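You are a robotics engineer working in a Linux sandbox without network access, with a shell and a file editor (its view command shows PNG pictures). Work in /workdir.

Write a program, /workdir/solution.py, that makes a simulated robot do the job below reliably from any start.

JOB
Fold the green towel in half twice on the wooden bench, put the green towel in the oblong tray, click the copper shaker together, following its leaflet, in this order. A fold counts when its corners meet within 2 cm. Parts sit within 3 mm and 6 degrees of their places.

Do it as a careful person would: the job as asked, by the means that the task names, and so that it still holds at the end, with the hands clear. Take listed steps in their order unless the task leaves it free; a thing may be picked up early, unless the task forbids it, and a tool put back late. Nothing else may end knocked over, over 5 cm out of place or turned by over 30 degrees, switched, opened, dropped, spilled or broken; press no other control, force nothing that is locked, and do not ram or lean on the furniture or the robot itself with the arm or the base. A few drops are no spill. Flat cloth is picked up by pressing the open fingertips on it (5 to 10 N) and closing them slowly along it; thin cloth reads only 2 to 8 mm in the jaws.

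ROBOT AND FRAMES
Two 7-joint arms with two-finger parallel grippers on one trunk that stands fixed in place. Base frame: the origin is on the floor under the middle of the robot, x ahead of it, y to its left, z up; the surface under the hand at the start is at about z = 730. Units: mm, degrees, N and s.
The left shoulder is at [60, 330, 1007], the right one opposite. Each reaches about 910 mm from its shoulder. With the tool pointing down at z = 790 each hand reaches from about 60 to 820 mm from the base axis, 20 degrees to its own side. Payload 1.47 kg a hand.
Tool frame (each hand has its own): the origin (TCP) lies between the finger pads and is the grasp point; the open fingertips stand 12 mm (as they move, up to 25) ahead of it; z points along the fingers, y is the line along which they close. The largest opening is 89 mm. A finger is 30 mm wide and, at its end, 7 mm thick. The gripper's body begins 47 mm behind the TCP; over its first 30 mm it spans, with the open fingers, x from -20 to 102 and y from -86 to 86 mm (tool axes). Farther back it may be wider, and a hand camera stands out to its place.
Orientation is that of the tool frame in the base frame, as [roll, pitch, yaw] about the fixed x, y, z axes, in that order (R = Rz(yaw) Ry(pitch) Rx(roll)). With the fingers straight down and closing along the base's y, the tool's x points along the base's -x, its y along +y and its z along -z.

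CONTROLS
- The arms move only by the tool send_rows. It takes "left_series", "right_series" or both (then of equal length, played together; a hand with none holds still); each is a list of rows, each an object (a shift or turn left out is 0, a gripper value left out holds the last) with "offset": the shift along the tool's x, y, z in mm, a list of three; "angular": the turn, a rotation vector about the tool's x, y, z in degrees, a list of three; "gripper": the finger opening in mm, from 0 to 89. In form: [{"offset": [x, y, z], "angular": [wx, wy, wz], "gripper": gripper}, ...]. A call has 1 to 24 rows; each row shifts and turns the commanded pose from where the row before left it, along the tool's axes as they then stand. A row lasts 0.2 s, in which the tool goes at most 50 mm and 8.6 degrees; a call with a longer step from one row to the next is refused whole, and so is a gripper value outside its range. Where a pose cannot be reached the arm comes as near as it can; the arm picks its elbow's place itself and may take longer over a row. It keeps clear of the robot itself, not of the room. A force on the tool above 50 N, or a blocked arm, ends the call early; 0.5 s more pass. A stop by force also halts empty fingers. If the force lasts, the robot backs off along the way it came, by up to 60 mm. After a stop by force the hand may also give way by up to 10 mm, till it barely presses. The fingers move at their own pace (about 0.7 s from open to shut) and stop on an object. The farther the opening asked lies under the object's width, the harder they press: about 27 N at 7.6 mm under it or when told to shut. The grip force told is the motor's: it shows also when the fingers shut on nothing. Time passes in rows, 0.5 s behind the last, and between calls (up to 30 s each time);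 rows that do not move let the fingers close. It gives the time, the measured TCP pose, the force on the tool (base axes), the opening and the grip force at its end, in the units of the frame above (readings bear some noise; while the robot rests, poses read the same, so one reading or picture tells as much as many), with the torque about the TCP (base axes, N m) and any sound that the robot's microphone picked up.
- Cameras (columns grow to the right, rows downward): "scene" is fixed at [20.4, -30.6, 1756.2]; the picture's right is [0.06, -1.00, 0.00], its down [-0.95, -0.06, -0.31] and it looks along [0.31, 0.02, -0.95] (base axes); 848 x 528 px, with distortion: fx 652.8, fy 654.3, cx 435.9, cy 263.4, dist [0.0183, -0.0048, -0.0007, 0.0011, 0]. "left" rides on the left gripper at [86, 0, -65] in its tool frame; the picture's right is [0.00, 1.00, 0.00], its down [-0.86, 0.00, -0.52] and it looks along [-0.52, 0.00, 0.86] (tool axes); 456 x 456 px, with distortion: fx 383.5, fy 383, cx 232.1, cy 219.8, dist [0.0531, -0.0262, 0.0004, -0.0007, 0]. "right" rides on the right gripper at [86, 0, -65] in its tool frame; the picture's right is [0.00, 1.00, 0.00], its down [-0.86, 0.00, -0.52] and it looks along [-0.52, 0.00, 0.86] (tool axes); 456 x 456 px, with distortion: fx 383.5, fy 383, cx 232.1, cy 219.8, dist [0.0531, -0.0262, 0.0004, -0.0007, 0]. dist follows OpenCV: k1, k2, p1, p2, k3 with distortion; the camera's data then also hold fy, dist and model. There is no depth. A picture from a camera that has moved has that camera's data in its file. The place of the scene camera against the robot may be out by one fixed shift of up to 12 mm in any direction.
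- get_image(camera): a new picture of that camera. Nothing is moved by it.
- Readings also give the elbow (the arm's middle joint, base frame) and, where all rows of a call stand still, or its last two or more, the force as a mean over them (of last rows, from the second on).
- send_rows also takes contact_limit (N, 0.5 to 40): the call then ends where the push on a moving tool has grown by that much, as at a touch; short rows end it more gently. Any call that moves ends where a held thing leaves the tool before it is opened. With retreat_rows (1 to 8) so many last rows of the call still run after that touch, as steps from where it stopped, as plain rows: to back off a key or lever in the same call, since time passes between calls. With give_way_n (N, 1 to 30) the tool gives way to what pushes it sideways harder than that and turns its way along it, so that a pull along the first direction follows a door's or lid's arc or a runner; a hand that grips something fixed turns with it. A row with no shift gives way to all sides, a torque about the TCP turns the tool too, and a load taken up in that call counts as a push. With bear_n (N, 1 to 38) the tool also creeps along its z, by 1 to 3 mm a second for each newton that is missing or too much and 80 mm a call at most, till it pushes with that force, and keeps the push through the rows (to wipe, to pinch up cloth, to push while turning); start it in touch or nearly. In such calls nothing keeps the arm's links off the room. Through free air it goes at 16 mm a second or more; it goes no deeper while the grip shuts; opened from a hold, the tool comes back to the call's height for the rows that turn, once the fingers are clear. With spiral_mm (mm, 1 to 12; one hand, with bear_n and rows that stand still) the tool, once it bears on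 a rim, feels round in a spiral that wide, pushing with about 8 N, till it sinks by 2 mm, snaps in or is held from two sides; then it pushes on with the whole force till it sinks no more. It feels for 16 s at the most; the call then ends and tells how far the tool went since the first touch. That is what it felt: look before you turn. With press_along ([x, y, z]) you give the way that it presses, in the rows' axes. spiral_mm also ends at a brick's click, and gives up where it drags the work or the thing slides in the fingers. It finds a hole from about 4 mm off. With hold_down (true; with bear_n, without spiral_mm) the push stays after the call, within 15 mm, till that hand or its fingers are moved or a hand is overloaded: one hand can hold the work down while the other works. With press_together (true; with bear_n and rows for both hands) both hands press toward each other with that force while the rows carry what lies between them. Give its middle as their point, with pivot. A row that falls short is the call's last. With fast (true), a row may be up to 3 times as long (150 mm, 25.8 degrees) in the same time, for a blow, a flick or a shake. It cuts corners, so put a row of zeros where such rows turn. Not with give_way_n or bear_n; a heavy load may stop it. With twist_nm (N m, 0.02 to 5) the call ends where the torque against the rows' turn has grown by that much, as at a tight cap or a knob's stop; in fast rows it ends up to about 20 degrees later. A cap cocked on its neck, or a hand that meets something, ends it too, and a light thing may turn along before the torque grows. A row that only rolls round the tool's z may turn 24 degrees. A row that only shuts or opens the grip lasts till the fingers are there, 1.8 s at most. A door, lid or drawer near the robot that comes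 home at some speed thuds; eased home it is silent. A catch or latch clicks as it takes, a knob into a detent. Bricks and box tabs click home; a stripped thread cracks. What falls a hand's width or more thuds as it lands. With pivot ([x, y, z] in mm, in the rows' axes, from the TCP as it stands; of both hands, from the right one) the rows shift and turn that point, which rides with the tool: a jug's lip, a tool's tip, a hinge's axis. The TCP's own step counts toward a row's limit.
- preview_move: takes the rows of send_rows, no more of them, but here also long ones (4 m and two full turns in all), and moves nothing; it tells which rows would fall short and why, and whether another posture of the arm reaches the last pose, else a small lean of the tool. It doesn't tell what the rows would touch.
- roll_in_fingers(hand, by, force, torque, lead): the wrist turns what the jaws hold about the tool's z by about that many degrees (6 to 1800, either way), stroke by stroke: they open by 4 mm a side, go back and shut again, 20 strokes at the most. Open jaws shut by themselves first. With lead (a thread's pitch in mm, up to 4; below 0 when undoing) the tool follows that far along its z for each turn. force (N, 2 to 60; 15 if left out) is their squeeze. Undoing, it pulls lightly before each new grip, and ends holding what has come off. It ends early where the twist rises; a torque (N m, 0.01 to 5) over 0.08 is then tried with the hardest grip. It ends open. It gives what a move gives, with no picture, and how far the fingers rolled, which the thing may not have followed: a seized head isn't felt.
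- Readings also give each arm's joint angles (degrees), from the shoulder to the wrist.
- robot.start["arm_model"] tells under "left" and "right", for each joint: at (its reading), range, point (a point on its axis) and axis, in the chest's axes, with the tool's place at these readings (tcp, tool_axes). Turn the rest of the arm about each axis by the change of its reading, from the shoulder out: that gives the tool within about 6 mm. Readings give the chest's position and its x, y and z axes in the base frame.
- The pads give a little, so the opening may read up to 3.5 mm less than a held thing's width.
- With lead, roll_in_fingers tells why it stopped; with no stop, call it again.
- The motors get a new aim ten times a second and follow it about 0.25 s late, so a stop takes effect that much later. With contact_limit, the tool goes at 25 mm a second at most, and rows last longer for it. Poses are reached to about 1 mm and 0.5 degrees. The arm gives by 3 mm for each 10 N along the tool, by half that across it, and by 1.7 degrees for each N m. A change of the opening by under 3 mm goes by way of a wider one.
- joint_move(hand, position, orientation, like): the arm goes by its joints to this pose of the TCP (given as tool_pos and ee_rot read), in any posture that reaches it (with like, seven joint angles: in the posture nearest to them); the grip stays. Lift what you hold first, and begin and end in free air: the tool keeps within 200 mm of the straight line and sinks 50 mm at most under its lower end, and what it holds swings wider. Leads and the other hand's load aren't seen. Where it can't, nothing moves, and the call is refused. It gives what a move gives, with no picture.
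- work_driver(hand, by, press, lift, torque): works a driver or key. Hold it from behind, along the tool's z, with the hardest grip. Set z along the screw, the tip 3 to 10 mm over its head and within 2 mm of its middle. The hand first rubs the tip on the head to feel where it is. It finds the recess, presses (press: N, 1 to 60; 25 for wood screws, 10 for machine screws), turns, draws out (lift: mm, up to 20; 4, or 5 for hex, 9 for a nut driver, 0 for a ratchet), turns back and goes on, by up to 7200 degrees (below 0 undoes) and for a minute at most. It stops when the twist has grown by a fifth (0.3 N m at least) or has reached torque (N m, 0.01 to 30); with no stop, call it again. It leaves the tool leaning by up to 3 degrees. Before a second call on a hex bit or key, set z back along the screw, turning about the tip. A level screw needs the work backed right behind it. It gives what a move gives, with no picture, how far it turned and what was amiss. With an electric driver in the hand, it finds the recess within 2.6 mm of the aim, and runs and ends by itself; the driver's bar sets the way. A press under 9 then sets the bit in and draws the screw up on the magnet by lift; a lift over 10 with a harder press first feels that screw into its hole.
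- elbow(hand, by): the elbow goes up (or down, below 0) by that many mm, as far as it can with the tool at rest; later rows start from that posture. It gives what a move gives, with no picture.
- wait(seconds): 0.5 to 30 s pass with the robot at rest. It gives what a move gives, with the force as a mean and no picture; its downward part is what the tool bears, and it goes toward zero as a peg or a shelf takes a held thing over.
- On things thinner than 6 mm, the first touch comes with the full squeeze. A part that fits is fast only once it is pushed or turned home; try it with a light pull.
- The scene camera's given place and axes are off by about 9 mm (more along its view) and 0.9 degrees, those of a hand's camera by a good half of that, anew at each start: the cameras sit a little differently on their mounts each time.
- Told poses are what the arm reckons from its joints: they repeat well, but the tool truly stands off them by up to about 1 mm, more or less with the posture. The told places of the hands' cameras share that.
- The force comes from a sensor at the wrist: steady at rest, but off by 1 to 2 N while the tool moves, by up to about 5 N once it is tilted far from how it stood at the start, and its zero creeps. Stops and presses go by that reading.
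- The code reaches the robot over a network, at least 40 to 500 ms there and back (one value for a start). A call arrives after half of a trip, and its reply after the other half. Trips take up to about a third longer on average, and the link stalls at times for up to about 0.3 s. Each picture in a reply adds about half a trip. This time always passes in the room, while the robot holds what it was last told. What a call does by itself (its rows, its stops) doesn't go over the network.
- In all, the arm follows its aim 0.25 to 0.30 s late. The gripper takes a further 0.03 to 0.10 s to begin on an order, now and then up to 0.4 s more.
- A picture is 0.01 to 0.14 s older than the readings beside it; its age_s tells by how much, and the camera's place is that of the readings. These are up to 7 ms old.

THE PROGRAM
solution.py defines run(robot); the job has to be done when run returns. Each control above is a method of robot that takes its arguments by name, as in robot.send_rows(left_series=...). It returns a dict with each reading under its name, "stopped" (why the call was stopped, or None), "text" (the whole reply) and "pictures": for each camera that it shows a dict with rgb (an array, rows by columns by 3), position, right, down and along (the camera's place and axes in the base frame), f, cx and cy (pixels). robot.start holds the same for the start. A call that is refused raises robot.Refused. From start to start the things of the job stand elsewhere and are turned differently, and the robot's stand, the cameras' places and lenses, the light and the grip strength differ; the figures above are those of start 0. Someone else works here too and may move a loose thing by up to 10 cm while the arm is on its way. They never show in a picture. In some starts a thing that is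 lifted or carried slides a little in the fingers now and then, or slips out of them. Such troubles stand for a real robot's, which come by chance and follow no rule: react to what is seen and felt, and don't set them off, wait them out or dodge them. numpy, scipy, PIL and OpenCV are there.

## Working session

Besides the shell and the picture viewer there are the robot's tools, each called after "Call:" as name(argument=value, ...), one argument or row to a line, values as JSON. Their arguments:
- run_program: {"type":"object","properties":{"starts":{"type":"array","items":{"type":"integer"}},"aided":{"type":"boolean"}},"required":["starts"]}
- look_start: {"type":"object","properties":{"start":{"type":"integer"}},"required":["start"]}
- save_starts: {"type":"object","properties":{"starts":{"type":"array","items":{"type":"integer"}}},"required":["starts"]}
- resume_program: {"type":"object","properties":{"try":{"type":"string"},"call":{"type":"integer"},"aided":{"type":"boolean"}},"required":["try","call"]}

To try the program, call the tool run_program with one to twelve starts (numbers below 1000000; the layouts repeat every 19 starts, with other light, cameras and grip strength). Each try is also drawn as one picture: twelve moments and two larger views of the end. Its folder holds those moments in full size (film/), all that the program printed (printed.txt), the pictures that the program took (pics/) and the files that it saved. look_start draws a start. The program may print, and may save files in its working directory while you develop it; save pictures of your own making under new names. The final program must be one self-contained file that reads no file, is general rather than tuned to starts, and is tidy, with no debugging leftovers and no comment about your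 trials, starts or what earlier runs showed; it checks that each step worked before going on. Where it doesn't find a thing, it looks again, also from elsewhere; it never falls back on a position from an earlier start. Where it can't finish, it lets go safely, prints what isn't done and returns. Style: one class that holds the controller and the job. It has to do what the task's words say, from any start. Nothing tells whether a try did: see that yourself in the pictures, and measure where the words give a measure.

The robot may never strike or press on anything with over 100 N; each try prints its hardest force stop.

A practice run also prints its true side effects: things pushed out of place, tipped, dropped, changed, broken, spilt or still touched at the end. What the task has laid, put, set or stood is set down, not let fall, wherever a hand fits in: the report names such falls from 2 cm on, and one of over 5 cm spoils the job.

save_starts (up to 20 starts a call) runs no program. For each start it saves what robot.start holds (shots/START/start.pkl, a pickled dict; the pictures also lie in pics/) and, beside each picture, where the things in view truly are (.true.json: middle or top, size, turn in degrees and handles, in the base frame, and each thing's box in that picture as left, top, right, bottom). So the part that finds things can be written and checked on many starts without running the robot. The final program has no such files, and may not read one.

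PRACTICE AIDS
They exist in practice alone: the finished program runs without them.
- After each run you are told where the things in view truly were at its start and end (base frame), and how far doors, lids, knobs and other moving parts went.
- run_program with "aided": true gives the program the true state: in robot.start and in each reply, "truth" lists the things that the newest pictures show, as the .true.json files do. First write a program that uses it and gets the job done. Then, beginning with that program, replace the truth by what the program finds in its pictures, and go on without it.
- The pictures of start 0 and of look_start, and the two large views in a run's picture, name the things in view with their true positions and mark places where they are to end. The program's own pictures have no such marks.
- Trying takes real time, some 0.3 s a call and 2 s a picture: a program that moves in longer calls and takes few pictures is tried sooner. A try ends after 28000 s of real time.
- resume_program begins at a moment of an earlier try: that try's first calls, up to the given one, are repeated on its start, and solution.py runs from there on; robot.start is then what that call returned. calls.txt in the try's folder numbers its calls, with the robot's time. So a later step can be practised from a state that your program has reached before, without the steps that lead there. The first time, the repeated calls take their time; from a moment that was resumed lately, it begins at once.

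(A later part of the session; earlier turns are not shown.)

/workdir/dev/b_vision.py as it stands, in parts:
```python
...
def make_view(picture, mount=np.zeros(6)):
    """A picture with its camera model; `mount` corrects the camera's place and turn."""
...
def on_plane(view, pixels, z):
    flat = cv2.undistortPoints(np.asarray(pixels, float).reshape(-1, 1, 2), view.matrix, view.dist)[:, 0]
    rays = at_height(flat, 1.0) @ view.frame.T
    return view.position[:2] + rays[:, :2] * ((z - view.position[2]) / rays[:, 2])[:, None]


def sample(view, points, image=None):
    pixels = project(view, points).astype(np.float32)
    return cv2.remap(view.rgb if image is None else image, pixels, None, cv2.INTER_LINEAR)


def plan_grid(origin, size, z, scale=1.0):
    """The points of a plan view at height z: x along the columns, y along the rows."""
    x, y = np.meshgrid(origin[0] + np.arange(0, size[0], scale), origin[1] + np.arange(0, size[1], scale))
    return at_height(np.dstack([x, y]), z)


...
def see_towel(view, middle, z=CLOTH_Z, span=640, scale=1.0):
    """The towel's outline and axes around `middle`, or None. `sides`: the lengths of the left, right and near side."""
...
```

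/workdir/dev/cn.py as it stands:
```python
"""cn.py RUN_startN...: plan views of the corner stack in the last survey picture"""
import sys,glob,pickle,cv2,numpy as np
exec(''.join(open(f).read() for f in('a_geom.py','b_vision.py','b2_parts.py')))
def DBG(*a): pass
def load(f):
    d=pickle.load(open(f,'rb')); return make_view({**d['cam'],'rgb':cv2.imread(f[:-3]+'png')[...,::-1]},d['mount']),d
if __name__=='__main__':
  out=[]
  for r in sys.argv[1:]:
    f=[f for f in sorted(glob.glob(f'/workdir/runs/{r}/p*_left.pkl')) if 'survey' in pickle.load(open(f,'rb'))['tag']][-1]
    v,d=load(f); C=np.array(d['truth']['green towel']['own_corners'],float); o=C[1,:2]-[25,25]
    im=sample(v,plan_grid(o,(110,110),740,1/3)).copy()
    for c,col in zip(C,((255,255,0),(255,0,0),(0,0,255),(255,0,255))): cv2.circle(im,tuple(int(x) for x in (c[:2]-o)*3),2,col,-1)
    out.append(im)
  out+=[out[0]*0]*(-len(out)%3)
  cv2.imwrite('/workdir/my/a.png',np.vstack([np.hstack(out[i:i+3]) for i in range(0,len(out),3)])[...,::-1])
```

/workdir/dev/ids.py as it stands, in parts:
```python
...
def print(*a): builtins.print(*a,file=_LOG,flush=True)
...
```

Call:
run_program(
  starts=[114,115,116,117,118,119,120,121,122,124],
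)

```text
start 114: the program ran to its end; ended at 170 s after 83 calls; force stops 0; side effects: none; picture: runs/062_start114/film.png
truly, at the start (base frame, mm): green towel middle [405.0, 29.0, 731.0], its own corners [[563.0, 244.0, 731.0], [262.0, 247.0, 731.0], [254.0, -176.0, 731.0], [554.0, -179.0, 732.0]], 100% lying open; wooden bench top [499.0, -251.0, 730.0], turned 90.0 degrees; tray top [375.0, 375.0, 734.0], turned -90.0 degrees; shaker boot middle [414.0, -257.0, 739.0], turned 8.0 degrees; shaker tin middle [443.0, -345.0, 774.0], turned -84.0 degrees; strainer middle [294.0, -267.0, 737.0], turned 77.0 degrees; shaker dome middle [514.0, -225.0, 751.0], turned 74.0 degrees; shaker cap middle [264.0, -369.0, 739.0], turned -141.0 degrees; blue box inner wall middle [378.0, -451.0, 731.0], turned to 0.0 degrees (shut 90.0, open 0.0); blue box wall top middle [378.0, -478.0, 731.0], turned to -0.0 degrees (shut 90.0, open 0.0); blue box front wall middle [378.0, -506.0, 731.0], turned to -0.0 degrees (shut 90.0, open 0.0); brandy middle [562.0, -430.0, 739.0], turned -90.0 degrees; blue box left front ear middle [494.0, -504.0, 731.0], turned to -0.0 degrees (shut 90.0, open 0.0); blue box right side middle [262.0, -616.0, 731.0], turned to 0.0 degrees (shut 90.0, open 0.0); blue box middle [378.0, -616.0, 731.0], turned 180.0 degrees; shaker leaflet middle [702.0, -170.0, 863.0], turned -90.0 degrees
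truly, at the end (base frame, mm): green towel middle [325.0, 151.0, 734.0], its own corners [[255.0, 252.0, 733.0], [255.0, 243.0, 731.0], [278.0, 258.0, 744.0], [262.0, 270.0, 731.0]], 28% lying open; wooden bench top [499.0, -251.0, 730.0], turned 90.0 degrees; tray top [375.0, 375.0, 734.0], turned -90.0 degrees; shaker boot middle [414.0, -257.0, 739.0], turned 8.0 degrees; shaker tin middle [443.0, -345.0, 774.0], turned -84.0 degrees; strainer middle [294.0, -267.0, 737.0], turned 77.0 degrees; shaker dome middle [514.0, -225.0, 751.0], turned 74.0 degrees; shaker cap middle [264.0, -369.0, 739.0], turned -141.0 degrees; ring handle middle [355.0, 580.0, 760.0], turned 90.0 degrees; blue box right front ear middle [262.0, -504.0, 731.0], turned to -0.0 degrees (shut 90.0, open 0.0); blue box wall top middle [378.0, -478.0, 731.0], turned to -0.0 degrees (shut 90.0, open 0.0); blue box inner wall middle [378.0, -451.0, 731.0], turned to 0.0 degrees (shut 90.0, open 0.0); blue box front wall middle [378.0, -506.0, 731.0], turned to -0.0 degrees (shut 90.0, open 0.0); oblong tray middle [375.0, 375.0, 740.0], turned -90.0 degrees; green shot cup middle [440.0, 580.0, 758.0], turned 90.0 degrees; blue box right side middle [262.0, -616.0, 731.0], turned to 0.0 degrees (shut 90.0, open 0.0)
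truly, parts that move: blue box inner wall turns from 90 (shut) to 0 (open) degrees: 0 at the start, 0 to 0 on the way, 0 at the end; blue box wall top turns from 90 (shut) to 0 (open) degrees: -0 at the start, -0 to -0 on the way, -0 at the end; blue box front wall turns from 90 (shut) to 0 (open) degrees: -0 at the start, -0 to -0 on the way, -0 at the end; blue box left front ear turns from 90 (shut) to 0 (open) degrees: -0 at the start, -0 to -0 on the way, -0 at the end; blue box right side turns from 90 (shut) to 0 (open) degrees: 0 at the start, 0 to 0 on the way, 0 at the end; blue box left side turns from 90 (shut) to 0 (open) degrees: 0 at the start, 0 to 0 on the way, 0 at the end; blue box right front ear turns from 90 (shut) to 0 (open) degrees: -0 at the start, -0 to -0 on the way, -0 at the end
Stopped, as the corners of the second fold do not meet. Not done: folding the towel twice, putting it in the tray, clicking the shaker together.

start 115: the program ran to its end; ended at 489 s after 221 calls; force stops 0; side effects: none; picture: runs/062_start115/film.png
truly, at the start (base frame, mm): green towel middle [537.0, 39.0, 731.0], its own corners [[690.0, 255.0, 731.0], [390.0, 253.0, 731.0], [390.0, -170.0, 731.0], [690.0, -166.0, 732.0]], 100% lying open; wooden bench top [649.0, -251.0, 730.0], turned 90.0 degrees; shaker boot middle [499.0, -354.0, 739.0], turned -81.0 degrees; shaker tin middle [654.0, -279.0, 774.0], turned 81.0 degrees; strainer middle [495.0, -266.0, 737.0], turned -4.0 degrees; shaker dome middle [405.0, -267.0, 751.0], turned -80.0 degrees; shaker cap middle [381.0, -362.0, 739.0], turned -176.0 degrees; blue box inner wall middle [528.0, -451.0, 731.0], turned to 0.0 degrees (shut 90.0, open 0.0); blue box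 right front ear middle [413.0, -504.0, 731.0], turned to -0.0 degrees (shut 90.0, open 0.0); blue box wall top middle [528.0, -478.0, 731.0], turned to -0.0 degrees (shut 90.0, open 0.0); blue box front wall middle [528.0, -505.0, 731.0], turned to -0.0 degrees (shut 90.0, open 0.0); oblong tray middle [541.0, 354.0, 740.0], turned -89.0 degrees; blue box right side middle [413.0, -616.0, 731.0], turned to 0.0 degrees (shut 90.0, open 0.0); blue box left front ear middle [644.0, -504.0, 731.0], turned to -0.0 degrees (shut 90.0, open 0.0); blue box middle [528.0, -616.0, 731.0], turned -180.0 degrees
truly, at the end (base frame, mm): green towel middle [538.0, 348.0, 741.0], its own corners [[434.0, 288.0, 736.0], [443.0, 273.0, 735.0], [439.0, 281.0, 742.0], [434.0, 279.0, 736.0]], 26% lying open; wooden bench top [649.0, -251.0, 730.0], turned 90.0 degrees; tray top [541.0, 354.0, 734.0], turned -89.0 degrees; shaker boot middle [502.0, -354.0, 739.0], turned -81.0 degrees; shaker tin middle [503.0, -354.0, 778.0], turned 81.0 degrees; shaker dome middle [503.0, -354.0, 833.0], turned -81.0 degrees; shaker cap middle [503.0, -354.0, 853.0], turned -177.0 degrees; blue box right front ear middle [413.0, -504.0, 731.0], turned to -0.0 degrees (shut 90.0, open 0.0); blue box right side middle [413.0, -616.0, 731.0], turned to 0.0 degrees (shut 90.0, open 0.0); ring handle middle [505.0, 580.0, 760.0], turned 90.0 degrees; blue box wall top middle [528.0, -478.0, 731.0], turned to -0.0 degrees (shut 90.0, open 0.0); blue box inner wall middle [528.0, -451.0, 731.0], turned to 0.0 degrees (shut 90.0, open 0.0); blue box front wall middle [528.0, -505.0, 731.0], turned to -0.0 degrees (shut 90.0, open 0.0); oblong tray middle [541.0, 354.0, 740.0], turned -89.0 degrees; blue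 box middle [528.0, -616.0, 731.0], turned -180.0 degrees; blue box right back ear middle [413.0, -726.0, 731.0], turned to 0.0 degrees (shut 90.0, open 0.0)
truly, parts that move: blue box inner wall turns from 90 (shut) to 0 (open) degrees: 0 at the start, 0 to 0 on the way, 0 at the end; blue box right front ear turns from 90 (shut) to 0 (open) degrees: -0 at the start, -0 to -0 on the way, -0 at the end; blue box wall top turns from 90 (shut) to 0 (open) degrees: -0 at the start, -0 to -0 on the way, -0 at the end; blue box front wall turns from 90 (shut) to 0 (open) degrees: -0 at the start, -0 to -0 on the way, -0 at the end; blue box right side turns from 90 (shut) to 0 (open) degrees: 0 at the start, 0 to 0 on the way, 0 at the end; blue box left front ear turns from 90 (shut) to 0 (open) degrees: -0 at the start, -0 to -0 on the way, -0 at the end; blue box right back ear turns from 90 (shut) to 0 (open) degrees: 0 at the start, 0 to 0 on the way, 0 at the end

start 116: the program ran to its end; ended at 387 s after 220 calls; force stops 0; side effects: none; picture: runs/062_start116/film.png
truly, at the start (base frame, mm): green towel middle [505.0, 29.0, 731.0], its own corners [[663.0, 244.0, 731.0], [362.0, 247.0, 731.0], [354.0, -176.0, 731.0], [654.0, -179.0, 732.0]], 100% lying open; wooden bench top [599.0, -251.0, 730.0], turned 90.0 degrees; tray top [499.0, 364.0, 734.0], turned -93.0 degrees; shaker boot middle [463.0, -249.0, 739.0], turned -140.0 degrees; shaker tin middle [456.0, -364.0, 774.0], turned 99.0 degrees; strainer middle [349.0, -268.0, 737.0], turned 23.0 degrees; shaker dome middle [591.0, -318.0, 751.0], turned -44.0 degrees; shaker cap middle [616.0, -224.0, 739.0], turned 118.0 degrees; blue box inner wall middle [478.0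, -451.0, 731.0], turned to 0.0 degrees (shut 90.0, open 0.0); blue box wall top middle [478.0, -478.0, 731.0], turned to -0.0 degrees (shut 90.0, open 0.0); blue box right front ear middle [363.0, -504.0, 731.0], turned to -0.0 degrees (shut 90.0, open 0.0); blue box front wall middle [478.0, -505.0, 731.0], turned to -0.0 degrees (shut 90.0, open 0.0); shaker leaflet middle [781.0, -152.0, 863.0], turned -90.0 degrees; oblong tray middle [499.0, 364.0, 740.0], turned -93.0 degrees; brandy middle [662.0, -429.0, 739.0], turned -90.0 degrees; blue box left front ear middle [594.0, -504.0, 731.0], turned to -0.0 degrees (shut 90.0, open 0.0)
truly, at the end (base frame, mm): green towel middle [498.0, 360.0, 741.0], its own corners [[388.0, 320.0, 736.0], [398.0, 287.0, 735.0], [398.0, 294.0, 741.0], [393.0, 294.0, 735.0]], 26% lying open; wooden bench top [599.0, -251.0, 730.0], turned 90.0 degrees; tray top [499.0, 364.0, 734.0], turned -93.0 degrees; shaker boot middle [465.0, -248.0, 739.0], turned -140.0 degrees; shaker tin middle [466.0, -248.0, 778.0], turned 99.0 degrees; shaker dome middle [466.0, -248.0, 833.0], turned -45.0 degrees; shaker cap middle [466.0, -248.0, 853.0], turned 118.0 degrees; blue box right front ear middle [363.0, -504.0, 731.0], turned to -0.0 degrees (shut 90.0, open 0.0); ring handle middle [455.0, 580.0, 760.0], turned 90.0 degrees; blue box right side middle [363.0, -616.0, 731.0], turned to 0.0 degrees (shut 90.0, open 0.0); blue box wall top middle [478.0, -478.0, 731.0], turned to -0.0 degrees (shut 90.0, open 0.0); blue box inner wall middle [478.0, -451.0, 731.0], turned to 0.0 degrees (shut 90.0, open 0.0); blue box front wall middle [478.0, -505.0, 731.0], turned to -0.0 degrees (shut 90.0, open 0.0); oblong tray middle [499.0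, 364.0, 740.0], turned -93.0 degrees; blue box middle [478.0, -616.0, 731.0], turned -180.0 degrees; green shot cup middle [540.0, 580.0, 758.0], turned 90.0 degrees
truly, parts that move: blue box inner wall turns from 90 (shut) to 0 (open) degrees: 0 at the start, 0 to 0 on the way, 0 at the end; blue box wall top turns from 90 (shut) to 0 (open) degrees: -0 at the start, -0 to -0 on the way, -0 at the end; blue box right front ear turns from 90 (shut) to 0 (open) degrees: -0 at the start, -0 to -0 on the way, -0 at the end; blue box front wall turns from 90 (shut) to 0 (open) degrees: -0 at the start, -0 to -0 on the way, -0 at the end; blue box left front ear turns from 90 (shut) to 0 (open) degrees: -0 at the start, -0 to -0 on the way, -0 at the end; blue box right side turns from 90 (shut) to 0 (open) degrees: 0 at the start, 0 to 0 on the way, 0 at the end; blue box back wall turns from 90 (shut) to 0 (open) degrees: -0 at the start, -0 to -0 on the way, -0 at the end; blue box left side turns from 90 (shut) to 0 (open) degrees: 0 at the start, 0 to 0 on the way, 0 at the end

start 117: the program ran to its end; ended at 488 s after 253 calls; force stops 0; side effects: none; picture: runs/062_start117/film.png
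truly, at the start (base frame, mm): green towel middle [616.0, -54.0, 731.0], its own corners [[773.0, 161.0, 731.0], [473.0, 163.0, 731.0], [466.0, -259.0, 731.0], [765.0, -261.0, 732.0]], 100% lying open; wooden bench top [699.0, -351.0, 730.0], turned 90.0 degrees; tray top [644.0, 275.0, 734.0], turned -91.0 degrees; shaker boot middle [608.0, -368.0, 739.0], turned -37.0 degrees; shaker tin middle [679.0, -459.0, 774.0], turned 104.0 degrees; strainer middle [471.0, -418.0, 737.0], turned 136.0 degrees; shaker dome middle [703.0, -372.0, 751.0], turned 80.0 degrees; shaker cap middle [550.0, -462.0, 739.0], turned 114.0 degrees; blue box right front ear middle [462.0, -604.0, 731.0], turned to -0.0 degrees (shut 90.0, open 0.0); blue box inner wall middle [578.0, -551.0, 731.0], turned to 0.0 degrees (shut 90.0, open 0.0); blue box wall top middle [578.0, -578.0, 731.0], turned to -0.0 degrees (shut 90.0, open 0.0); blue box front wall middle [578.0, -606.0, 731.0], turned to -0.0 degrees (shut 90.0, open 0.0); oblong tray middle [644.0, 275.0, 740.0], turned -91.0 degrees; blue box right side middle [462.0, -716.0, 731.0], turned to 0.0 degrees (shut 90.0, open 0.0); blue box middle [578.0, -716.0, 731.0], turned 180.0 degrees; blue box left front ear middle [694.0, -604.0, 731.0], turned to -0.0 degrees (shut 90.0, open 0.0)
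truly, at the end (base frame, mm): green towel middle [650.0, 269.0, 741.0], its own corners [[546.0, 216.0, 737.0], [549.0, 217.0, 735.0], [549.0, 205.0, 741.0], [537.0, 207.0, 738.0]], 25% lying open; wooden bench top [699.0, -351.0, 730.0], turned 90.0 degrees; tray top [644.0, 275.0, 734.0], turned -91.0 degrees; shaker boot middle [613.0, -368.0, 739.0], turned -37.0 degrees; shaker tin middle [614.0, -368.0, 778.0], turned 105.0 degrees; shaker dome middle [614.0, -368.0, 833.0], turned 80.0 degrees; shaker cap middle [613.0, -368.0, 852.0], turned 106.0 degrees; blue box right front ear middle [462.0, -604.0, 731.0], turned to -0.0 degrees (shut 90.0, open 0.0); ring handle middle [555.0, 480.0, 760.0], turned 90.0 degrees; cover ring middle [555.0, 555.0, 736.0], turned 90.0 degrees; foot collar middle [555.0, 630.0, 745.0], turned 90.0 degrees; blue box inner wall middle [578.0, -551.0, 731.0], turned to 0.0 degrees (shut 90.0, open 0.0); blue box right side middle [462.0, -716.0, 731.0], turned to 0.0 degrees (shut 90.0, open 0.0); blue box wall top middle [578.0, -578.0, 731.0], turned to 0.0 degrees (shut 90.0, open 0.0); blue box front wall middle [578.0, -606.0, 731.0], turned to -0.0 degrees (shut 90.0, open 0.0); green shot cup middle [640.0, 480.0, 758.0], turned 90.0 degrees
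truly, parts that move: blue box right front ear turns from 90 (shut) to 0 (open) degrees: -0 at the start, -0 to -0 on the way, -0 at the end; blue box inner wall turns from 90 (shut) to 0 (open) degrees: 0 at the start, 0 to 0 on the way, 0 at the end; blue box wall top turns from 90 (shut) to 0 (open) degrees: -0 at the start, -0 to -0 on the way, 0 at the end; blue box front wall turns from 90 (shut) to 0 (open) degrees: -0 at the start, -0 to -0 on the way, -0 at the end; blue box right side turns from 90 (shut) to 0 (open) degrees: 0 at the start, 0 to 0 on the way, 0 at the end; blue box left front ear turns from 90 (shut) to 0 (open) degrees: -0 at the start, -0 to -0 on the way, -0 at the end; blue box left side turns from 90 (shut) to 0 (open) degrees: 0 at the start, 0 to 0 on the way, 0 at the end

start 118: the program ran to its end; ended at 361 s after 169 calls; force stops 0; side effects: none; picture: runs/062_start118/film.png
truly, at the start (base frame, mm): green towel middle [455.0, 29.0, 731.0], its own corners [[613.0, 244.0, 731.0], [312.0, 247.0, 731.0], [304.0, -176.0, 731.0], [604.0, -179.0, 732.0]], 100% lying open; wooden bench top [549.0, -251.0, 730.0], turned 90.0 degrees; tray top [427.0, 360.0, 734.0], turned -93.0 degrees; shaker boot middle [462.0, -243.0, 739.0], turned 174.0 degrees; shaker tin middle [525.0, -385.0, 774.0], turned 73.0 degrees; strainer middle [342.0, -294.0, 737.0], turned 156.0 degrees; shaker dome middle [570.0, -266.0, 751.0], turned 119.0 degrees; shaker cap middle [361.0, -215.0, 739.0], turned -96.0 degrees; blue box inner wall middle [428.0, -451.0, 731.0], turned to 0.0 degrees (shut 90.0, open 0.0); blue box wall top middle [428.0, -478.0, 731.0], turned to -0.0 degrees (shut 90.0, open 0.0); blue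 box front wall middle [428.0, -505.0, 731.0], turned to -0.0 degrees (shut 90.0, open 0.0); blue box right front ear middle [313.0, -504.0, 731.0], turned to -0.0 degrees (shut 90.0, open 0.0); brandy middle [612.0, -430.0, 739.0], turned -90.0 degrees; blue box left front ear middle [544.0, -504.0, 731.0], turned to -0.0 degrees (shut 90.0, open 0.0); curacao middle [612.0, -535.0, 739.0], turned -90.0 degrees
truly, at the end (base frame, mm): green towel middle [452.0, 391.0, 744.0], its own corners [[502.0, 222.0, 764.0], [507.0, 223.0, 759.0], [342.0, 422.0, 751.0], [332.0, 392.0, 741.0]], 36% lying open; wooden bench top [549.0, -251.0, 730.0], turned 90.0 degrees; tray top [440.0, 322.0, 734.0], turned -87.0 degrees; shaker boot middle [462.0, -243.0, 739.0], turned 174.0 degrees; shaker tin middle [525.0, -385.0, 774.0], turned 73.0 degrees; strainer middle [342.0, -294.0, 737.0], turned 156.0 degrees; shaker dome middle [570.0, -266.0, 751.0], turned 119.0 degrees; shaker cap middle [361.0, -215.0, 739.0], turned -96.0 degrees; blue box right front ear middle [313.0, -504.0, 731.0], turned to -0.0 degrees (shut 90.0, open 0.0); ring handle middle [405.0, 580.0, 760.0], turned 90.0 degrees; blue box wall top middle [428.0, -478.0, 731.0], turned to -0.0 degrees (shut 90.0, open 0.0); blue box inner wall middle [428.0, -451.0, 731.0], turned to 0.0 degrees (shut 90.0, open 0.0); blue box front wall middle [428.0, -505.0, 731.0], turned to -0.0 degrees (shut 90.0, open 0.0); blue box right side middle [313.0, -616.0, 731.0], turned to 0.0 degrees (shut 90.0, open 0.0); green shot cup middle [490.0, 580.0, 758.0], turned 90.0 degrees; blue box middle [428.0, -616.0, 731.0], turned -180.0 degrees
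truly, parts that move: blue box inner wall turns from 90 (shut) to 0 (open) degrees: 0 at the start, 0 to 0 on the way, 0 at the end; blue box wall top turns from 90 (shut) to 0 (open) degrees: -0 at the start, -0 to -0 on the way, -0 at the end; blue box front wall turns from 90 (shut) to 0 (open) degrees: -0 at the start, -0 to -0 on the way, -0 at the end; blue box right front ear turns from 90 (shut) to 0 (open) degrees: -0 at the start, -0 to -0 on the way, -0 at the end; blue box left front ear turns from 90 (shut) to 0 (open) degrees: -0 at the start, -0 to -0 on the way, -0 at the end; blue box right side turns from 90 (shut) to 0 (open) degrees: 0 at the start, 0 to 0 on the way, 0 at the end; blue box left side turns from 90 (shut) to 0 (open) degrees: 0 at the start, 0 to 0 on the way, 0 at the end
Stopped, as the towel does not lie inside the tray. Not done: putting it in the tray, clicking the shaker together.

start 119: the program ran to its end; ended at 531 s after 257 calls; force stops 0; side effects: none; picture: runs/062_start119/film.png
truly, at the start (base frame, mm): green towel middle [517.0, 37.0, 731.0], its own corners [[670.0, 255.0, 731.0], [370.0, 252.0, 731.0], [370.0, -171.0, 731.0], [670.0, -168.0, 732.0]], 100% lying open; wooden bench top [599.0, -251.0, 730.0], turned 90.0 degrees; tray top [504.0, 363.0, 734.0], turned -89.0 degrees; shaker boot middle [503.0, -258.0, 739.0], turned 57.0 degrees; shaker tin middle [540.0, -371.0, 774.0], turned 102.0 degrees; strainer middle [405.0, -259.0, 737.0], turned -152.0 degrees; shaker dome middle [603.0, -280.0, 751.0], turned 75.0 degrees; shaker cap middle [369.0, -358.0, 739.0], turned -136.0 degrees; blue box inner wall middle [478.0, -451.0, 731.0], turned to 0.0 degrees (shut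 90.0, open 0.0); blue box wall top middle [478.0, -478.0, 731.0], turned to -0.0 degrees (shut 90.0, open 0.0); blue box front wall middle [478.0, -505.0, 731.0], turned to -0.0 degrees (shut 90.0, open 0.0); blue box right front ear middle [363.0, -504.0, 731.0], turned to -0.0 degrees (shut 90.0, open 0.0); oblong tray middle [504.0, 363.0, 740.0], turned -89.0 degrees; blue box left front ear middle [594.0, -504.0, 731.0], turned to -0.0 degrees (shut 90.0, open 0.0); brandy middle [662.0, -429.0, 739.0], turned -90.0 degrees; blue box middle [478.0, -616.0, 731.0], turned -180.0 degrees
truly, at the end (base frame, mm): green towel middle [502.0, 367.0, 742.0], its own corners [[399.0, 306.0, 736.0], [408.0, 306.0, 735.0], [395.0, 305.0, 741.0], [387.0, 308.0, 737.0]], 24% lying open; wooden bench top [599.0, -251.0, 730.0], turned 90.0 degrees; tray top [504.0, 366.0, 734.0], turned -90.0 degrees; shaker boot middle [505.0, -257.0, 739.0], turned 56.0 degrees; shaker tin middle [506.0, -257.0, 778.0], turned 106.0 degrees; shaker dome middle [506.0, -257.0, 833.0], turned 76.0 degrees; shaker cap middle [506.0, -257.0, 853.0], turned -136.0 degrees; blue box right front ear middle [363.0, -504.0, 731.0], turned to -0.0 degrees (shut 90.0, open 0.0); ring handle middle [455.0, 580.0, 760.0], turned 90.0 degrees; blue box right side middle [363.0, -616.0, 731.0], turned to 0.0 degrees (shut 90.0, open 0.0); blue box wall top middle [478.0, -478.0, 731.0], turned to -0.0 degrees (shut 90.0, open 0.0); blue box inner wall middle [478.0, -451.0, 731.0], turned to 0.0 degrees (shut 90.0, open 0.0); blue box front wall middle [478.0, -505.0, 731.0], turned to -0.0 degrees (shut 90.0, open 0.0); oblong tray middle [504.0, 366.0, 740.0], turned -90.0 degrees; blue box middle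 [478.0, -616.0, 731.0], turned -180.0 degrees; green shot cup middle [540.0, 580.0, 758.0], turned 90.0 degrees
truly, parts that move: blue box inner wall turns from 90 (shut) to 0 (open) degrees: 0 at the start, 0 to 0 on the way, 0 at the end; blue box wall top turns from 90 (shut) to 0 (open) degrees: -0 at the start, -0 to -0 on the way, -0 at the end; blue box front wall turns from 90 (shut) to 0 (open) degrees: -0 at the start, -0 to -0 on the way, -0 at the end; blue box right front ear turns from 90 (shut) to 0 (open) degrees: -0 at the start, -0 to -0 on the way, -0 at the end; blue box left front ear turns from 90 (shut) to 0 (open) degrees: -0 at the start, -0 to -0 on the way, -0 at the end; blue box right side turns from 90 (shut) to 0 (open) degrees: 0 at the start, 0 to 0 on the way, 0 at the end; blue box right back ear turns from 90 (shut) to 0 (open) degrees: 0 at the start, 0 to 0 on the way, 0 at the end; blue box back wall turns from 90 (shut) to 0 (open) degrees: -0 at the start, -0 to -0 on the way, -0 at the end

start 120: the program ran to its end; ended at 422 s after 210 calls; force stops 0; side effects: none; picture: runs/062_start120/film.png
truly, at the start (base frame, mm): green towel middle [421.0, 38.0, 731.0], its own corners [[579.0, 252.0, 731.0], [279.0, 256.0, 731.0], [270.0, -167.0, 731.0], [569.0, -170.0, 732.0]], 100% lying open; wooden bench top [499.0, -251.0, 730.0], turned 90.0 degrees; tray top [390.0, 373.0, 734.0], turned -92.0 degrees; shaker boot middle [387.0, -353.0, 739.0], turned 180.0 degrees; shaker tin middle [287.0, -370.0, 774.0], turned 55.0 degrees; strainer middle [227.0, -257.0, 737.0], turned 58.0 degrees; shaker dome middle [480.0, -324.0, 751.0], turned -130.0 degrees; shaker cap middle [328.0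, -254.0, 739.0], turned 73.0 degrees; blue box inner wall middle [378.0, -451.0, 731.0], turned to 0.0 degrees (shut 90.0, open 0.0); blue box wall top middle [378.0, -478.0, 731.0], turned to -0.0 degrees (shut 90.0, open 0.0); blue box front wall middle [378.0, -505.0, 731.0], turned to -0.0 degrees (shut 90.0, open 0.0); brandy middle [562.0, -430.0, 739.0], turned -90.0 degrees; blue box right front ear middle [263.0, -504.0, 731.0], turned to -0.0 degrees (shut 90.0, open 0.0); blue box left front ear middle [494.0, -504.0, 731.0], turned to -0.0 degrees (shut 90.0, open 0.0); shaker leaflet middle [678.0, -150.0, 863.0], turned -91.0 degrees; curacao middle [562.0, -535.0, 739.0], turned -90.0 degrees
truly, at the end (base frame, mm): green towel middle [395.0, 374.0, 742.0], its own corners [[290.0, 317.0, 736.0], [293.0, 318.0, 735.0], [290.0, 319.0, 745.0], [282.0, 320.0, 738.0]], 24% lying open; wooden bench top [499.0, -251.0, 730.0], turned 90.0 degrees; tray top [390.0, 373.0, 734.0], turned -92.0 degrees; shaker boot middle [390.0, -353.0, 739.0], turned 180.0 degrees; shaker tin middle [391.0, -353.0, 778.0], turned 55.0 degrees; shaker dome middle [391.0, -353.0, 833.0], turned -131.0 degrees; shaker cap middle [391.0, -353.0, 853.0], turned 72.0 degrees; ring handle middle [355.0, 580.0, 760.0], turned 90.0 degrees; blue box right front ear middle [263.0, -504.0, 731.0], turned to -0.0 degrees (shut 90.0, open 0.0); blue box wall top middle [378.0, -478.0, 731.0], turned to -0.0 degrees (shut 90.0, open 0.0); blue box inner wall middle [378.0, -451.0, 731.0], turned to 0.0 degrees (shut 90.0, open 0.0); blue box front wall middle [378.0, -505.0, 731.0], turned to -0.0 degrees (shut 90.0, open 0.0); oblong tray middle [390.0, 373.0, 740.0], turned -92.0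 degrees; green shot cup middle [440.0, 580.0, 758.0], turned 90.0 degrees; blue box right side middle [263.0, -616.0, 731.0], turned to 0.0 degrees (shut 90.0, open 0.0); blue box middle [378.0, -616.0, 731.0], turned -180.0 degrees
truly, parts that move: blue box inner wall turns from 90 (shut) to 0 (open) degrees: 0 at the start, 0 to 0 on the way, 0 at the end; blue box wall top turns from 90 (shut) to 0 (open) degrees: -0 at the start, -0 to -0 on the way, -0 at the end; blue box front wall turns from 90 (shut) to 0 (open) degrees: -0 at the start, -0 to -0 on the way, -0 at the end; blue box right front ear turns from 90 (shut) to 0 (open) degrees: -0 at the start, -0 to -0 on the way, -0 at the end; blue box left front ear turns from 90 (shut) to 0 (open) degrees: -0 at the start, -0 to -0 on the way, -0 at the end; blue box right side turns from 90 (shut) to 0 (open) degrees: 0 at the start, 0 to 0 on the way, 0 at the end; blue box left side turns from 90 (shut) to 0 (open) degrees: 0 at the start, 0 to 0 on the way, 0 at the end

start 121: the program ran to its end; ended at 614 s after 303 calls; force stops 0; side effects: none; picture: runs/062_start121/film.png
truly, at the start (base frame, mm): green towel middle [520.0, 128.0, 731.0], its own corners [[692.0, 332.0, 731.0], [393.0, 355.0, 731.0], [356.0, -66.0, 731.0], [654.0, -89.0, 732.0]], 100% lying open; wooden bench top [599.0, -151.0, 730.0], turned 90.0 degrees; tray top [474.0, 460.0, 734.0], turned -91.0 degrees; shaker boot middle [495.0, -143.0, 739.0], turned -98.0 degrees; shaker tin middle [571.0, -295.0, 774.0], turned -179.0 degrees; strainer middle [394.0, -156.0, 737.0], turned -144.0 degrees; shaker dome middle [632.0, -202.0, 751.0], turned 68.0 degrees; shaker cap middle [486.0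, -279.0, 739.0], turned -117.0 degrees; blue box inner wall middle [478.0, -351.0, 731.0], turned to 0.0 degrees (shut 90.0, open 0.0); brandy middle [662.0, -329.0, 739.0], turned -90.0 degrees; blue box wall top middle [478.0, -378.0, 731.0], turned to -0.0 degrees (shut 90.0, open 0.0); blue box front wall middle [478.0, -405.0, 731.0], turned to -0.0 degrees (shut 90.0, open 0.0); blue box left front ear middle [594.0, -404.0, 731.0], turned to -0.0 degrees (shut 90.0, open 0.0); shaker leaflet middle [802.0, -70.0, 863.0], turned -90.0 degrees; curacao middle [662.0, -434.0, 739.0], turned -90.0 degrees; blue box right front ear middle [363.0, -404.0, 731.0], turned to -0.0 degrees (shut 90.0, open 0.0)
truly, at the end (base frame, mm): green towel middle [474.0, 464.0, 742.0], its own corners [[369.0, 405.0, 737.0], [371.0, 408.0, 735.0], [375.0, 403.0, 743.0], [366.0, 404.0, 739.0]], 23% lying open; wooden bench top [599.0, -151.0, 730.0], turned 90.0 degrees; tray top [474.0, 460.0, 734.0], turned -91.0 degrees; shaker boot middle [497.0, -142.0, 739.0], turned -98.0 degrees; shaker tin middle [498.0, -141.0, 778.0], turned 170.0 degrees; shaker dome middle [498.0, -141.0, 833.0], turned 84.0 degrees; shaker cap middle [498.0, -141.0, 853.0], turned -118.0 degrees; blue box right side middle [363.0, -516.0, 732.0], turned to 0.0 degrees (shut 90.0, open 0.0); blue box right front ear middle [363.0, -404.0, 732.0], turned to -0.0 degrees (shut 90.0, open 0.0); oblong tray middle [474.0, 460.0, 740.0], turned -91.0 degrees; blue box right back ear middle [363.0, -627.0, 732.0], turned to 0.0 degrees (shut 90.0, open 0.0); blue box middle [478.0, -516.0, 732.0], turned 180.0 degrees; blue box front wall middle [478.0, -406.0, 732.0], turned to -0.0 degrees (shut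 90.0, open 0.0); blue box wall top middle [478.0, -378.0, 732.0], turned to -0.0 degrees (shut 90.0, open 0.0); blue box inner wall middle [478.0, -351.0, 732.0], turned to -0.0 degrees (shut 90.0, open 0.0); ring handle middle [455.0, 680.0, 760.0], turned 90.0 degrees
truly, parts that move: blue box inner wall turns from 90 (shut) to 0 (open) degrees: 0 at the start, 0 to 0 on the way, -0 at the end; blue box wall top turns from 90 (shut) to 0 (open) degrees: -0 at the start, -0 to -0 on the way, -0 at the end; blue box front wall turns from 90 (shut) to 0 (open) degrees: -0 at the start, -0 to -0 on the way, -0 at the end; blue box left front ear turns from 90 (shut) to 0 (open) degrees: -0 at the start, -0 to -0 on the way, -0 at the end; blue box right front ear turns from 90 (shut) to 0 (open) degrees: -0 at the start, -0 to -0 on the way, -0 at the end; blue box right side turns from 90 (shut) to 0 (open) degrees: 0 at the start, 0 to 0 on the way, 0 at the end; blue box right back ear turns from 90 (shut) to 0 (open) degrees: 0 at the start, 0 to 0 on the way, 0 at the end; blue box back wall turns from 90 (shut) to 0 (open) degrees: -0 at the start, -0 to -0 on the way, -0 at the end

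start 122: the program ran to its end; ended at 463 s after 241 calls; force stops 0; side effects: none; picture: runs/062_start122/film.png
truly, at the start (base frame, mm): green towel middle [605.0, -71.0, 731.0], its own corners [[763.0, 144.0, 731.0], [462.0, 147.0, 731.0], [454.0, -276.0, 731.0], [754.0, -279.0, 732.0]], 100% lying open; wooden bench top [699.0, -351.0, 730.0], turned 90.0 degrees; shaker boot middle [582.0, -407.0, 739.0], turned -4.0 degrees; shaker tin middle [494.0, -433.0, 774.0], turned 82.0 degrees; strainer middle [498.0, -350.0, 737.0], turned -172.0 degrees; shaker dome middle [674.0, -408.0, 751.0], turned 83.0 degrees; shaker cap middle [574.0, -481.0, 739.0], turned -71.0 degrees; blue box right front ear middle [462.0, -604.0, 731.0], turned to -0.0 degrees (shut 90.0, open 0.0); oblong tray middle [582.0, 280.0, 740.0], turned -90.0 degrees; blue box inner wall middle [578.0, -551.0, 731.0], turned to 0.0 degrees (shut 90.0, open 0.0); blue box wall top middle [578.0, -578.0, 731.0], turned to -0.0 degrees (shut 90.0, open 0.0); blue box front wall middle [578.0, -606.0, 731.0], turned to -0.0 degrees (shut 90.0, open 0.0); blue box right side middle [462.0, -716.0, 731.0], turned to 0.0 degrees (shut 90.0, open 0.0)
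truly, at the end (base frame, mm): green towel middle [585.0, 282.0, 743.0], its own corners [[483.0, 223.0, 736.0], [483.0, 225.0, 735.0], [489.0, 213.0, 743.0], [480.0, 216.0, 737.0]], 24% lying open; wooden bench top [699.0, -351.0, 730.0], turned 90.0 degrees; tray top [582.0, 280.0, 734.0], turned -90.0 degrees; shaker boot middle [585.0, -407.0, 739.0], turned -4.0 degrees; shaker tin middle [586.0, -407.0, 778.0], turned 82.0 degrees; shaker dome middle [586.0, -407.0, 833.0], turned 83.0 degrees; shaker cap middle [586.0, -407.0, 853.0], turned -64.0 degrees; blue box right front ear middle [462.0, -604.0, 731.0], turned to -0.0 degrees (shut 90.0, open 0.0); ring handle middle [555.0, 480.0, 760.0], turned 90.0 degrees; cover ring middle [555.0, 555.0, 736.0], turned 90.0 degrees; foot collar middle [555.0, 630.0, 745.0], turned 90.0 degrees; blue box inner wall middle [578.0, -551.0, 731.0], turned to 0.0 degrees (shut 90.0, open 0.0); blue box right side middle [462.0, -716.0, 731.0], turned to 0.0 degrees (shut 90.0, open 0.0); blue box wall top middle [578.0, -578.0, 731.0], turned to -0.0 degrees (shut 90.0, open 0.0); blue box front wall middle [578.0, -606.0, 731.0], turned to -0.0 degrees (shut 90.0, open 0.0); green shot cup middle [640.0, 480.0, 758.0], turned 90.0 degrees
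truly, parts that move: blue box right front ear turns from 90 (shut) to 0 (open) degrees: -0 at the start, -0 to -0 on the way, -0 at the end; blue box inner wall turns from 90 (shut) to 0 (open) degrees: 0 at the start, 0 to 0 on the way, 0 at the end; blue box wall top turns from 90 (shut) to 0 (open) degrees: -0 at the start, -0 to -0 on the way, -0 at the end; blue box front wall turns from 90 (shut) to 0 (open) degrees: -0 at the start, -0 to -0 on the way, -0 at the end; blue box right side turns from 90 (shut) to 0 (open) degrees: 0 at the start, 0 to 0 on the way, 0 at the end; blue box left front ear turns from 90 (shut) to 0 (open) degrees: -0 at the start, -0 to -0 on the way, -0 at the end

start 124: the program ran to its end; ended at 513 s after 291 calls; force stops 0; side effects: none; picture: runs/062_start124/film.png
truly, at the start (base frame, mm): green towel middle [451.0, 96.0, 731.0], its own corners [[603.0, 313.0, 731.0], [307.0, 310.0, 734.0], [302.0, -111.0, 731.0], [602.0, -110.0, 732.0]], 100% lying open; wooden bench top [549.0, -201.0, 730.0], turned 90.0 degrees; shaker boot middle [479.0, -192.0, 739.0], turned -111.0 degrees; shaker tin middle [436.0, -315.0, 774.0], turned -77.0 degrees; strainer middle [346.0, -190.0, 737.0], turned 67.0 degrees; shaker dome middle [568.0, -259.0, 751.0], turned -180.0 degrees; shaker cap middle [281.0, -282.0, 739.0], turned -101.0 degrees; blue box inner wall middle [428.0, -401.0, 731.0], turned to 0.0 degrees (shut 90.0, open 0.0); shaker leaflet middle [752.0, -120.0, 863.0], turned -90.0 degrees; blue box wall top middle [428.0, -428.0, 731.0], turned to -0.0 degrees (shut 90.0, open 0.0); blue box front wall middle [428.0, -455.0, 731.0], turned to -0.0 degrees (shut 90.0, open 0.0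); blue box right front ear middle [313.0, -454.0, 731.0], turned to -0.0 degrees (shut 90.0, open 0.0); brandy middle [612.0, -380.0, 739.0], turned -90.0 degrees; blue box left front ear middle [544.0, -454.0, 731.0], turned to -0.0 degrees (shut 90.0, open 0.0); oblong tray middle [432.0, 408.0, 740.0], turned -91.0 degrees
truly, at the end (base frame, mm): green towel middle [434.0, 442.0, 742.0], its own corners [[326.0, 391.0, 736.0], [333.0, 390.0, 735.0], [327.0, 383.0, 743.0], [320.0, 388.0, 737.0]], 24% lying open; wooden bench top [549.0, -201.0, 730.0], turned 90.0 degrees; tray top [432.0, 435.0, 734.0], turned -92.0 degrees; shaker boot middle [482.0, -191.0, 739.0], turned -110.0 degrees; shaker tin middle [483.0, -190.0, 778.0], turned -78.0 degrees; shaker dome middle [483.0, -190.0, 833.0], turned 179.0 degrees; shaker cap middle [483.0, -190.0, 854.0], turned -101.0 degrees; blue box right front ear middle [313.0, -454.0, 731.0], turned to -0.0 degrees (shut 90.0, open 0.0); blue box right side middle [313.0, -566.0, 731.0], turned to 0.0 degrees (shut 90.0, open 0.0); blue box front wall middle [428.0, -455.0, 731.0], turned to -0.0 degrees (shut 90.0, open 0.0); oblong tray middle [432.0, 435.0, 740.0], turned -92.0 degrees; blue box wall top middle [428.0, -428.0, 731.0], turned to -0.0 degrees (shut 90.0, open 0.0); blue box inner wall middle [428.0, -401.0, 731.0], turned to 0.0 degrees (shut 90.0, open 0.0); ring handle middle [405.0, 630.0, 760.0], turned 90.0 degrees; blue box middle [428.0, -566.0, 731.0], turned -180.0 degrees; blue box right back ear middle [313.0, -676.0, 731.0], turned to 0.0 degrees (shut 90.0, open 0.0)
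truly, parts that move: blue box inner wall turns from 90 (shut) to 0 (open) degrees: 0 at the start, 0 to 0 on the way, 0 at the end; blue box wall top turns from 90 (shut) to 0 (open) degrees: -0 at the start, -0 to -0 on the way, -0 at the end; blue box front wall turns from 90 (shut) to 0 (open) degrees: -0 at the start, -0 to -0 on the way, -0 at the end; blue box right front ear turns from 90 (shut) to 0 (open) degrees: -0 at the start, -0 to -0 on the way, -0 at the end; blue box left front ear turns from 90 (shut) to 0 (open) degrees: -0 at the start, -0 to -0 on the way, -0 at the end; blue box right side turns from 90 (shut) to 0 (open) degrees: 0 at the start, 0 to 0 on the way, 0 at the end; blue box right back ear turns from 90 (shut) to 0 (open) degrees: 0 at the start, 0 to 0 on the way, 0 at the end; blue box back wall turns from 90 (shut) to 0 (open) degrees: -0 at the start, -0 to -0 on the way, -0 at the end
```

```bash
cd /workdir/dev; ls ../runs/062_start118/pics | head -80 | tr '\n' ' '; python3 -c "
import json;print(json.load(open('/workdir/runs/062_start118/pics/'+sorted(__import__('os').listdir('/workdir/runs/062_start118/pics'))[20])))" | cut -c1-900;  ls ../runs/062_start114/pics/*.png | xargs -n1 basename | tr '\n' ' '; echo; ls ../runs/062_start116/pics/*.png | xargs -n1 basename | head -34| tr '\n' ' '
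```

```text
000_left.json 000_left.png 000_right.json 000_right.png 000_scene.json 000_scene.png 004_scene.json 004_scene.png 006_left.json 006_left.png 009_left.json 009_left.png 011_left.json 011_left.png 014_left.json 014_left.png 018_right.json 018_right.png 021_right.json 021_right.png 023_right.json 023_right.png 026_right.json 026_right.png 029_right.json 029_right.png 031_right.json 031_right.png 034_right.json 034_right.png 047_right.json 047_right.png 057_left.json 057_left.png 058_right.json 058_right.png 073_left.json 073_left.png 085_left.json 085_left.png 092_scene.json 092_scene.png 094_scene.json 094_scene.png 119_left.json 119_left.png 121_left.json 121_left.png 132_left.json 132_left.png 147_left.json 147_left.png 149_left.json 149_left.png 152_left.json 152_left.png 165_left.json 165_left.png 167_left.json 167_left.png 170_left.json 170_left.png 183_left.json 183_left.png 185_left.json 185_left.png 187_left.json 187_left.png 200_left.json 200_left.png 202_left.json 202_left.png 204_left.json 204_left.png {'position': [425.5, 11.1, 1219.9], 'right': [0.0037, -1.0, 0.0017], 'down': [-0.9963, -0.0035, 0.0863], 'along': [-0.0862, -0.002, -0.9963], 'f': 383.5, 'cx': 232.1, 'cy': 219.8, 'fy': 383.0, 'dist': [0.0531, -0.0262, 0.0004, -0.0007, 0], 'model': 'radial', 'age_s': 0.046}
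000_left.png 000_right.png 000_scene.png 005_scene.png 007_left.png 010_left.png 012_left.png 014_left.png 019_right.png 022_right.png 024_right.png 027_right.png 029_right.png 032_right.png 035_right.png 045_left.png 046_right.png 060_left.png 073_left.png 079_scene.png 081_scene.png 104_left.png 
000_left.png 000_right.png 000_scene.png 005_scene.png 007_left.png 010_left.png 012_left.png 015_left.png 019_right.png 022_right.png 024_right.png 027_right.png 029_right.png 032_right.png 035_right.png 048_right.png 058_left.png 059_right.png 073_left.png 079_scene.png 081_scene.png 105_left.png 107_left.png 118_left.png 133_left.png 136_left.png 145_left.png 149_right.png 152_right.png 154_right.png 156_right.png 160_right.png 165_right.png 171_right.png xargs: basename: terminated by signal 13
```

```bash
cd /workdir/dev; cat > pp.py <<'E'
"""pp.py RUN_startN:pic...: plan views (300 mm) round the towel from a final run's pics/"""
import sys,json
exec(open('cn.py').read().split("if __name__")[0])
out=[]
for a in sys.argv[1:]:
    r,n=a.split(':'); f=glob.glob(f'/workdir/runs/{r}/pics/{int(n):03d}_*.json')[0]
    v=make_view({**json.load(open(f)),'rgb':cv2.imread(f[:-4]+'png')[...,::-1]})
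    t=see_towel(v,on_plane(v,[v.matrix[:2,2]],732)[0],span=900,scale=2); S=300 if np.ptp(t.outline,axis=0).max()<290 else 480
    im=sample(v,plan_grid(t.middle-S/2,(S,S),736,S/380))[:380,:380].copy(); cv2.putText(im,a[9:],(5,15),0,.5,(0,0,255)); out.append(im)
out+=[out[0]*0]*(-len(out)%4)
cv2.imwrite('/workdir/my/a.png',np.vstack([np.hstack(out[i:i+4]) for i in range(0,len(out),4)])[...,::-1])
E
python3 pp.py 062_start114:{60,73,104} 062_start116:{105,118,133,145} 062_start118:{73,85,119,132,147}
```

```text
(no output)
```

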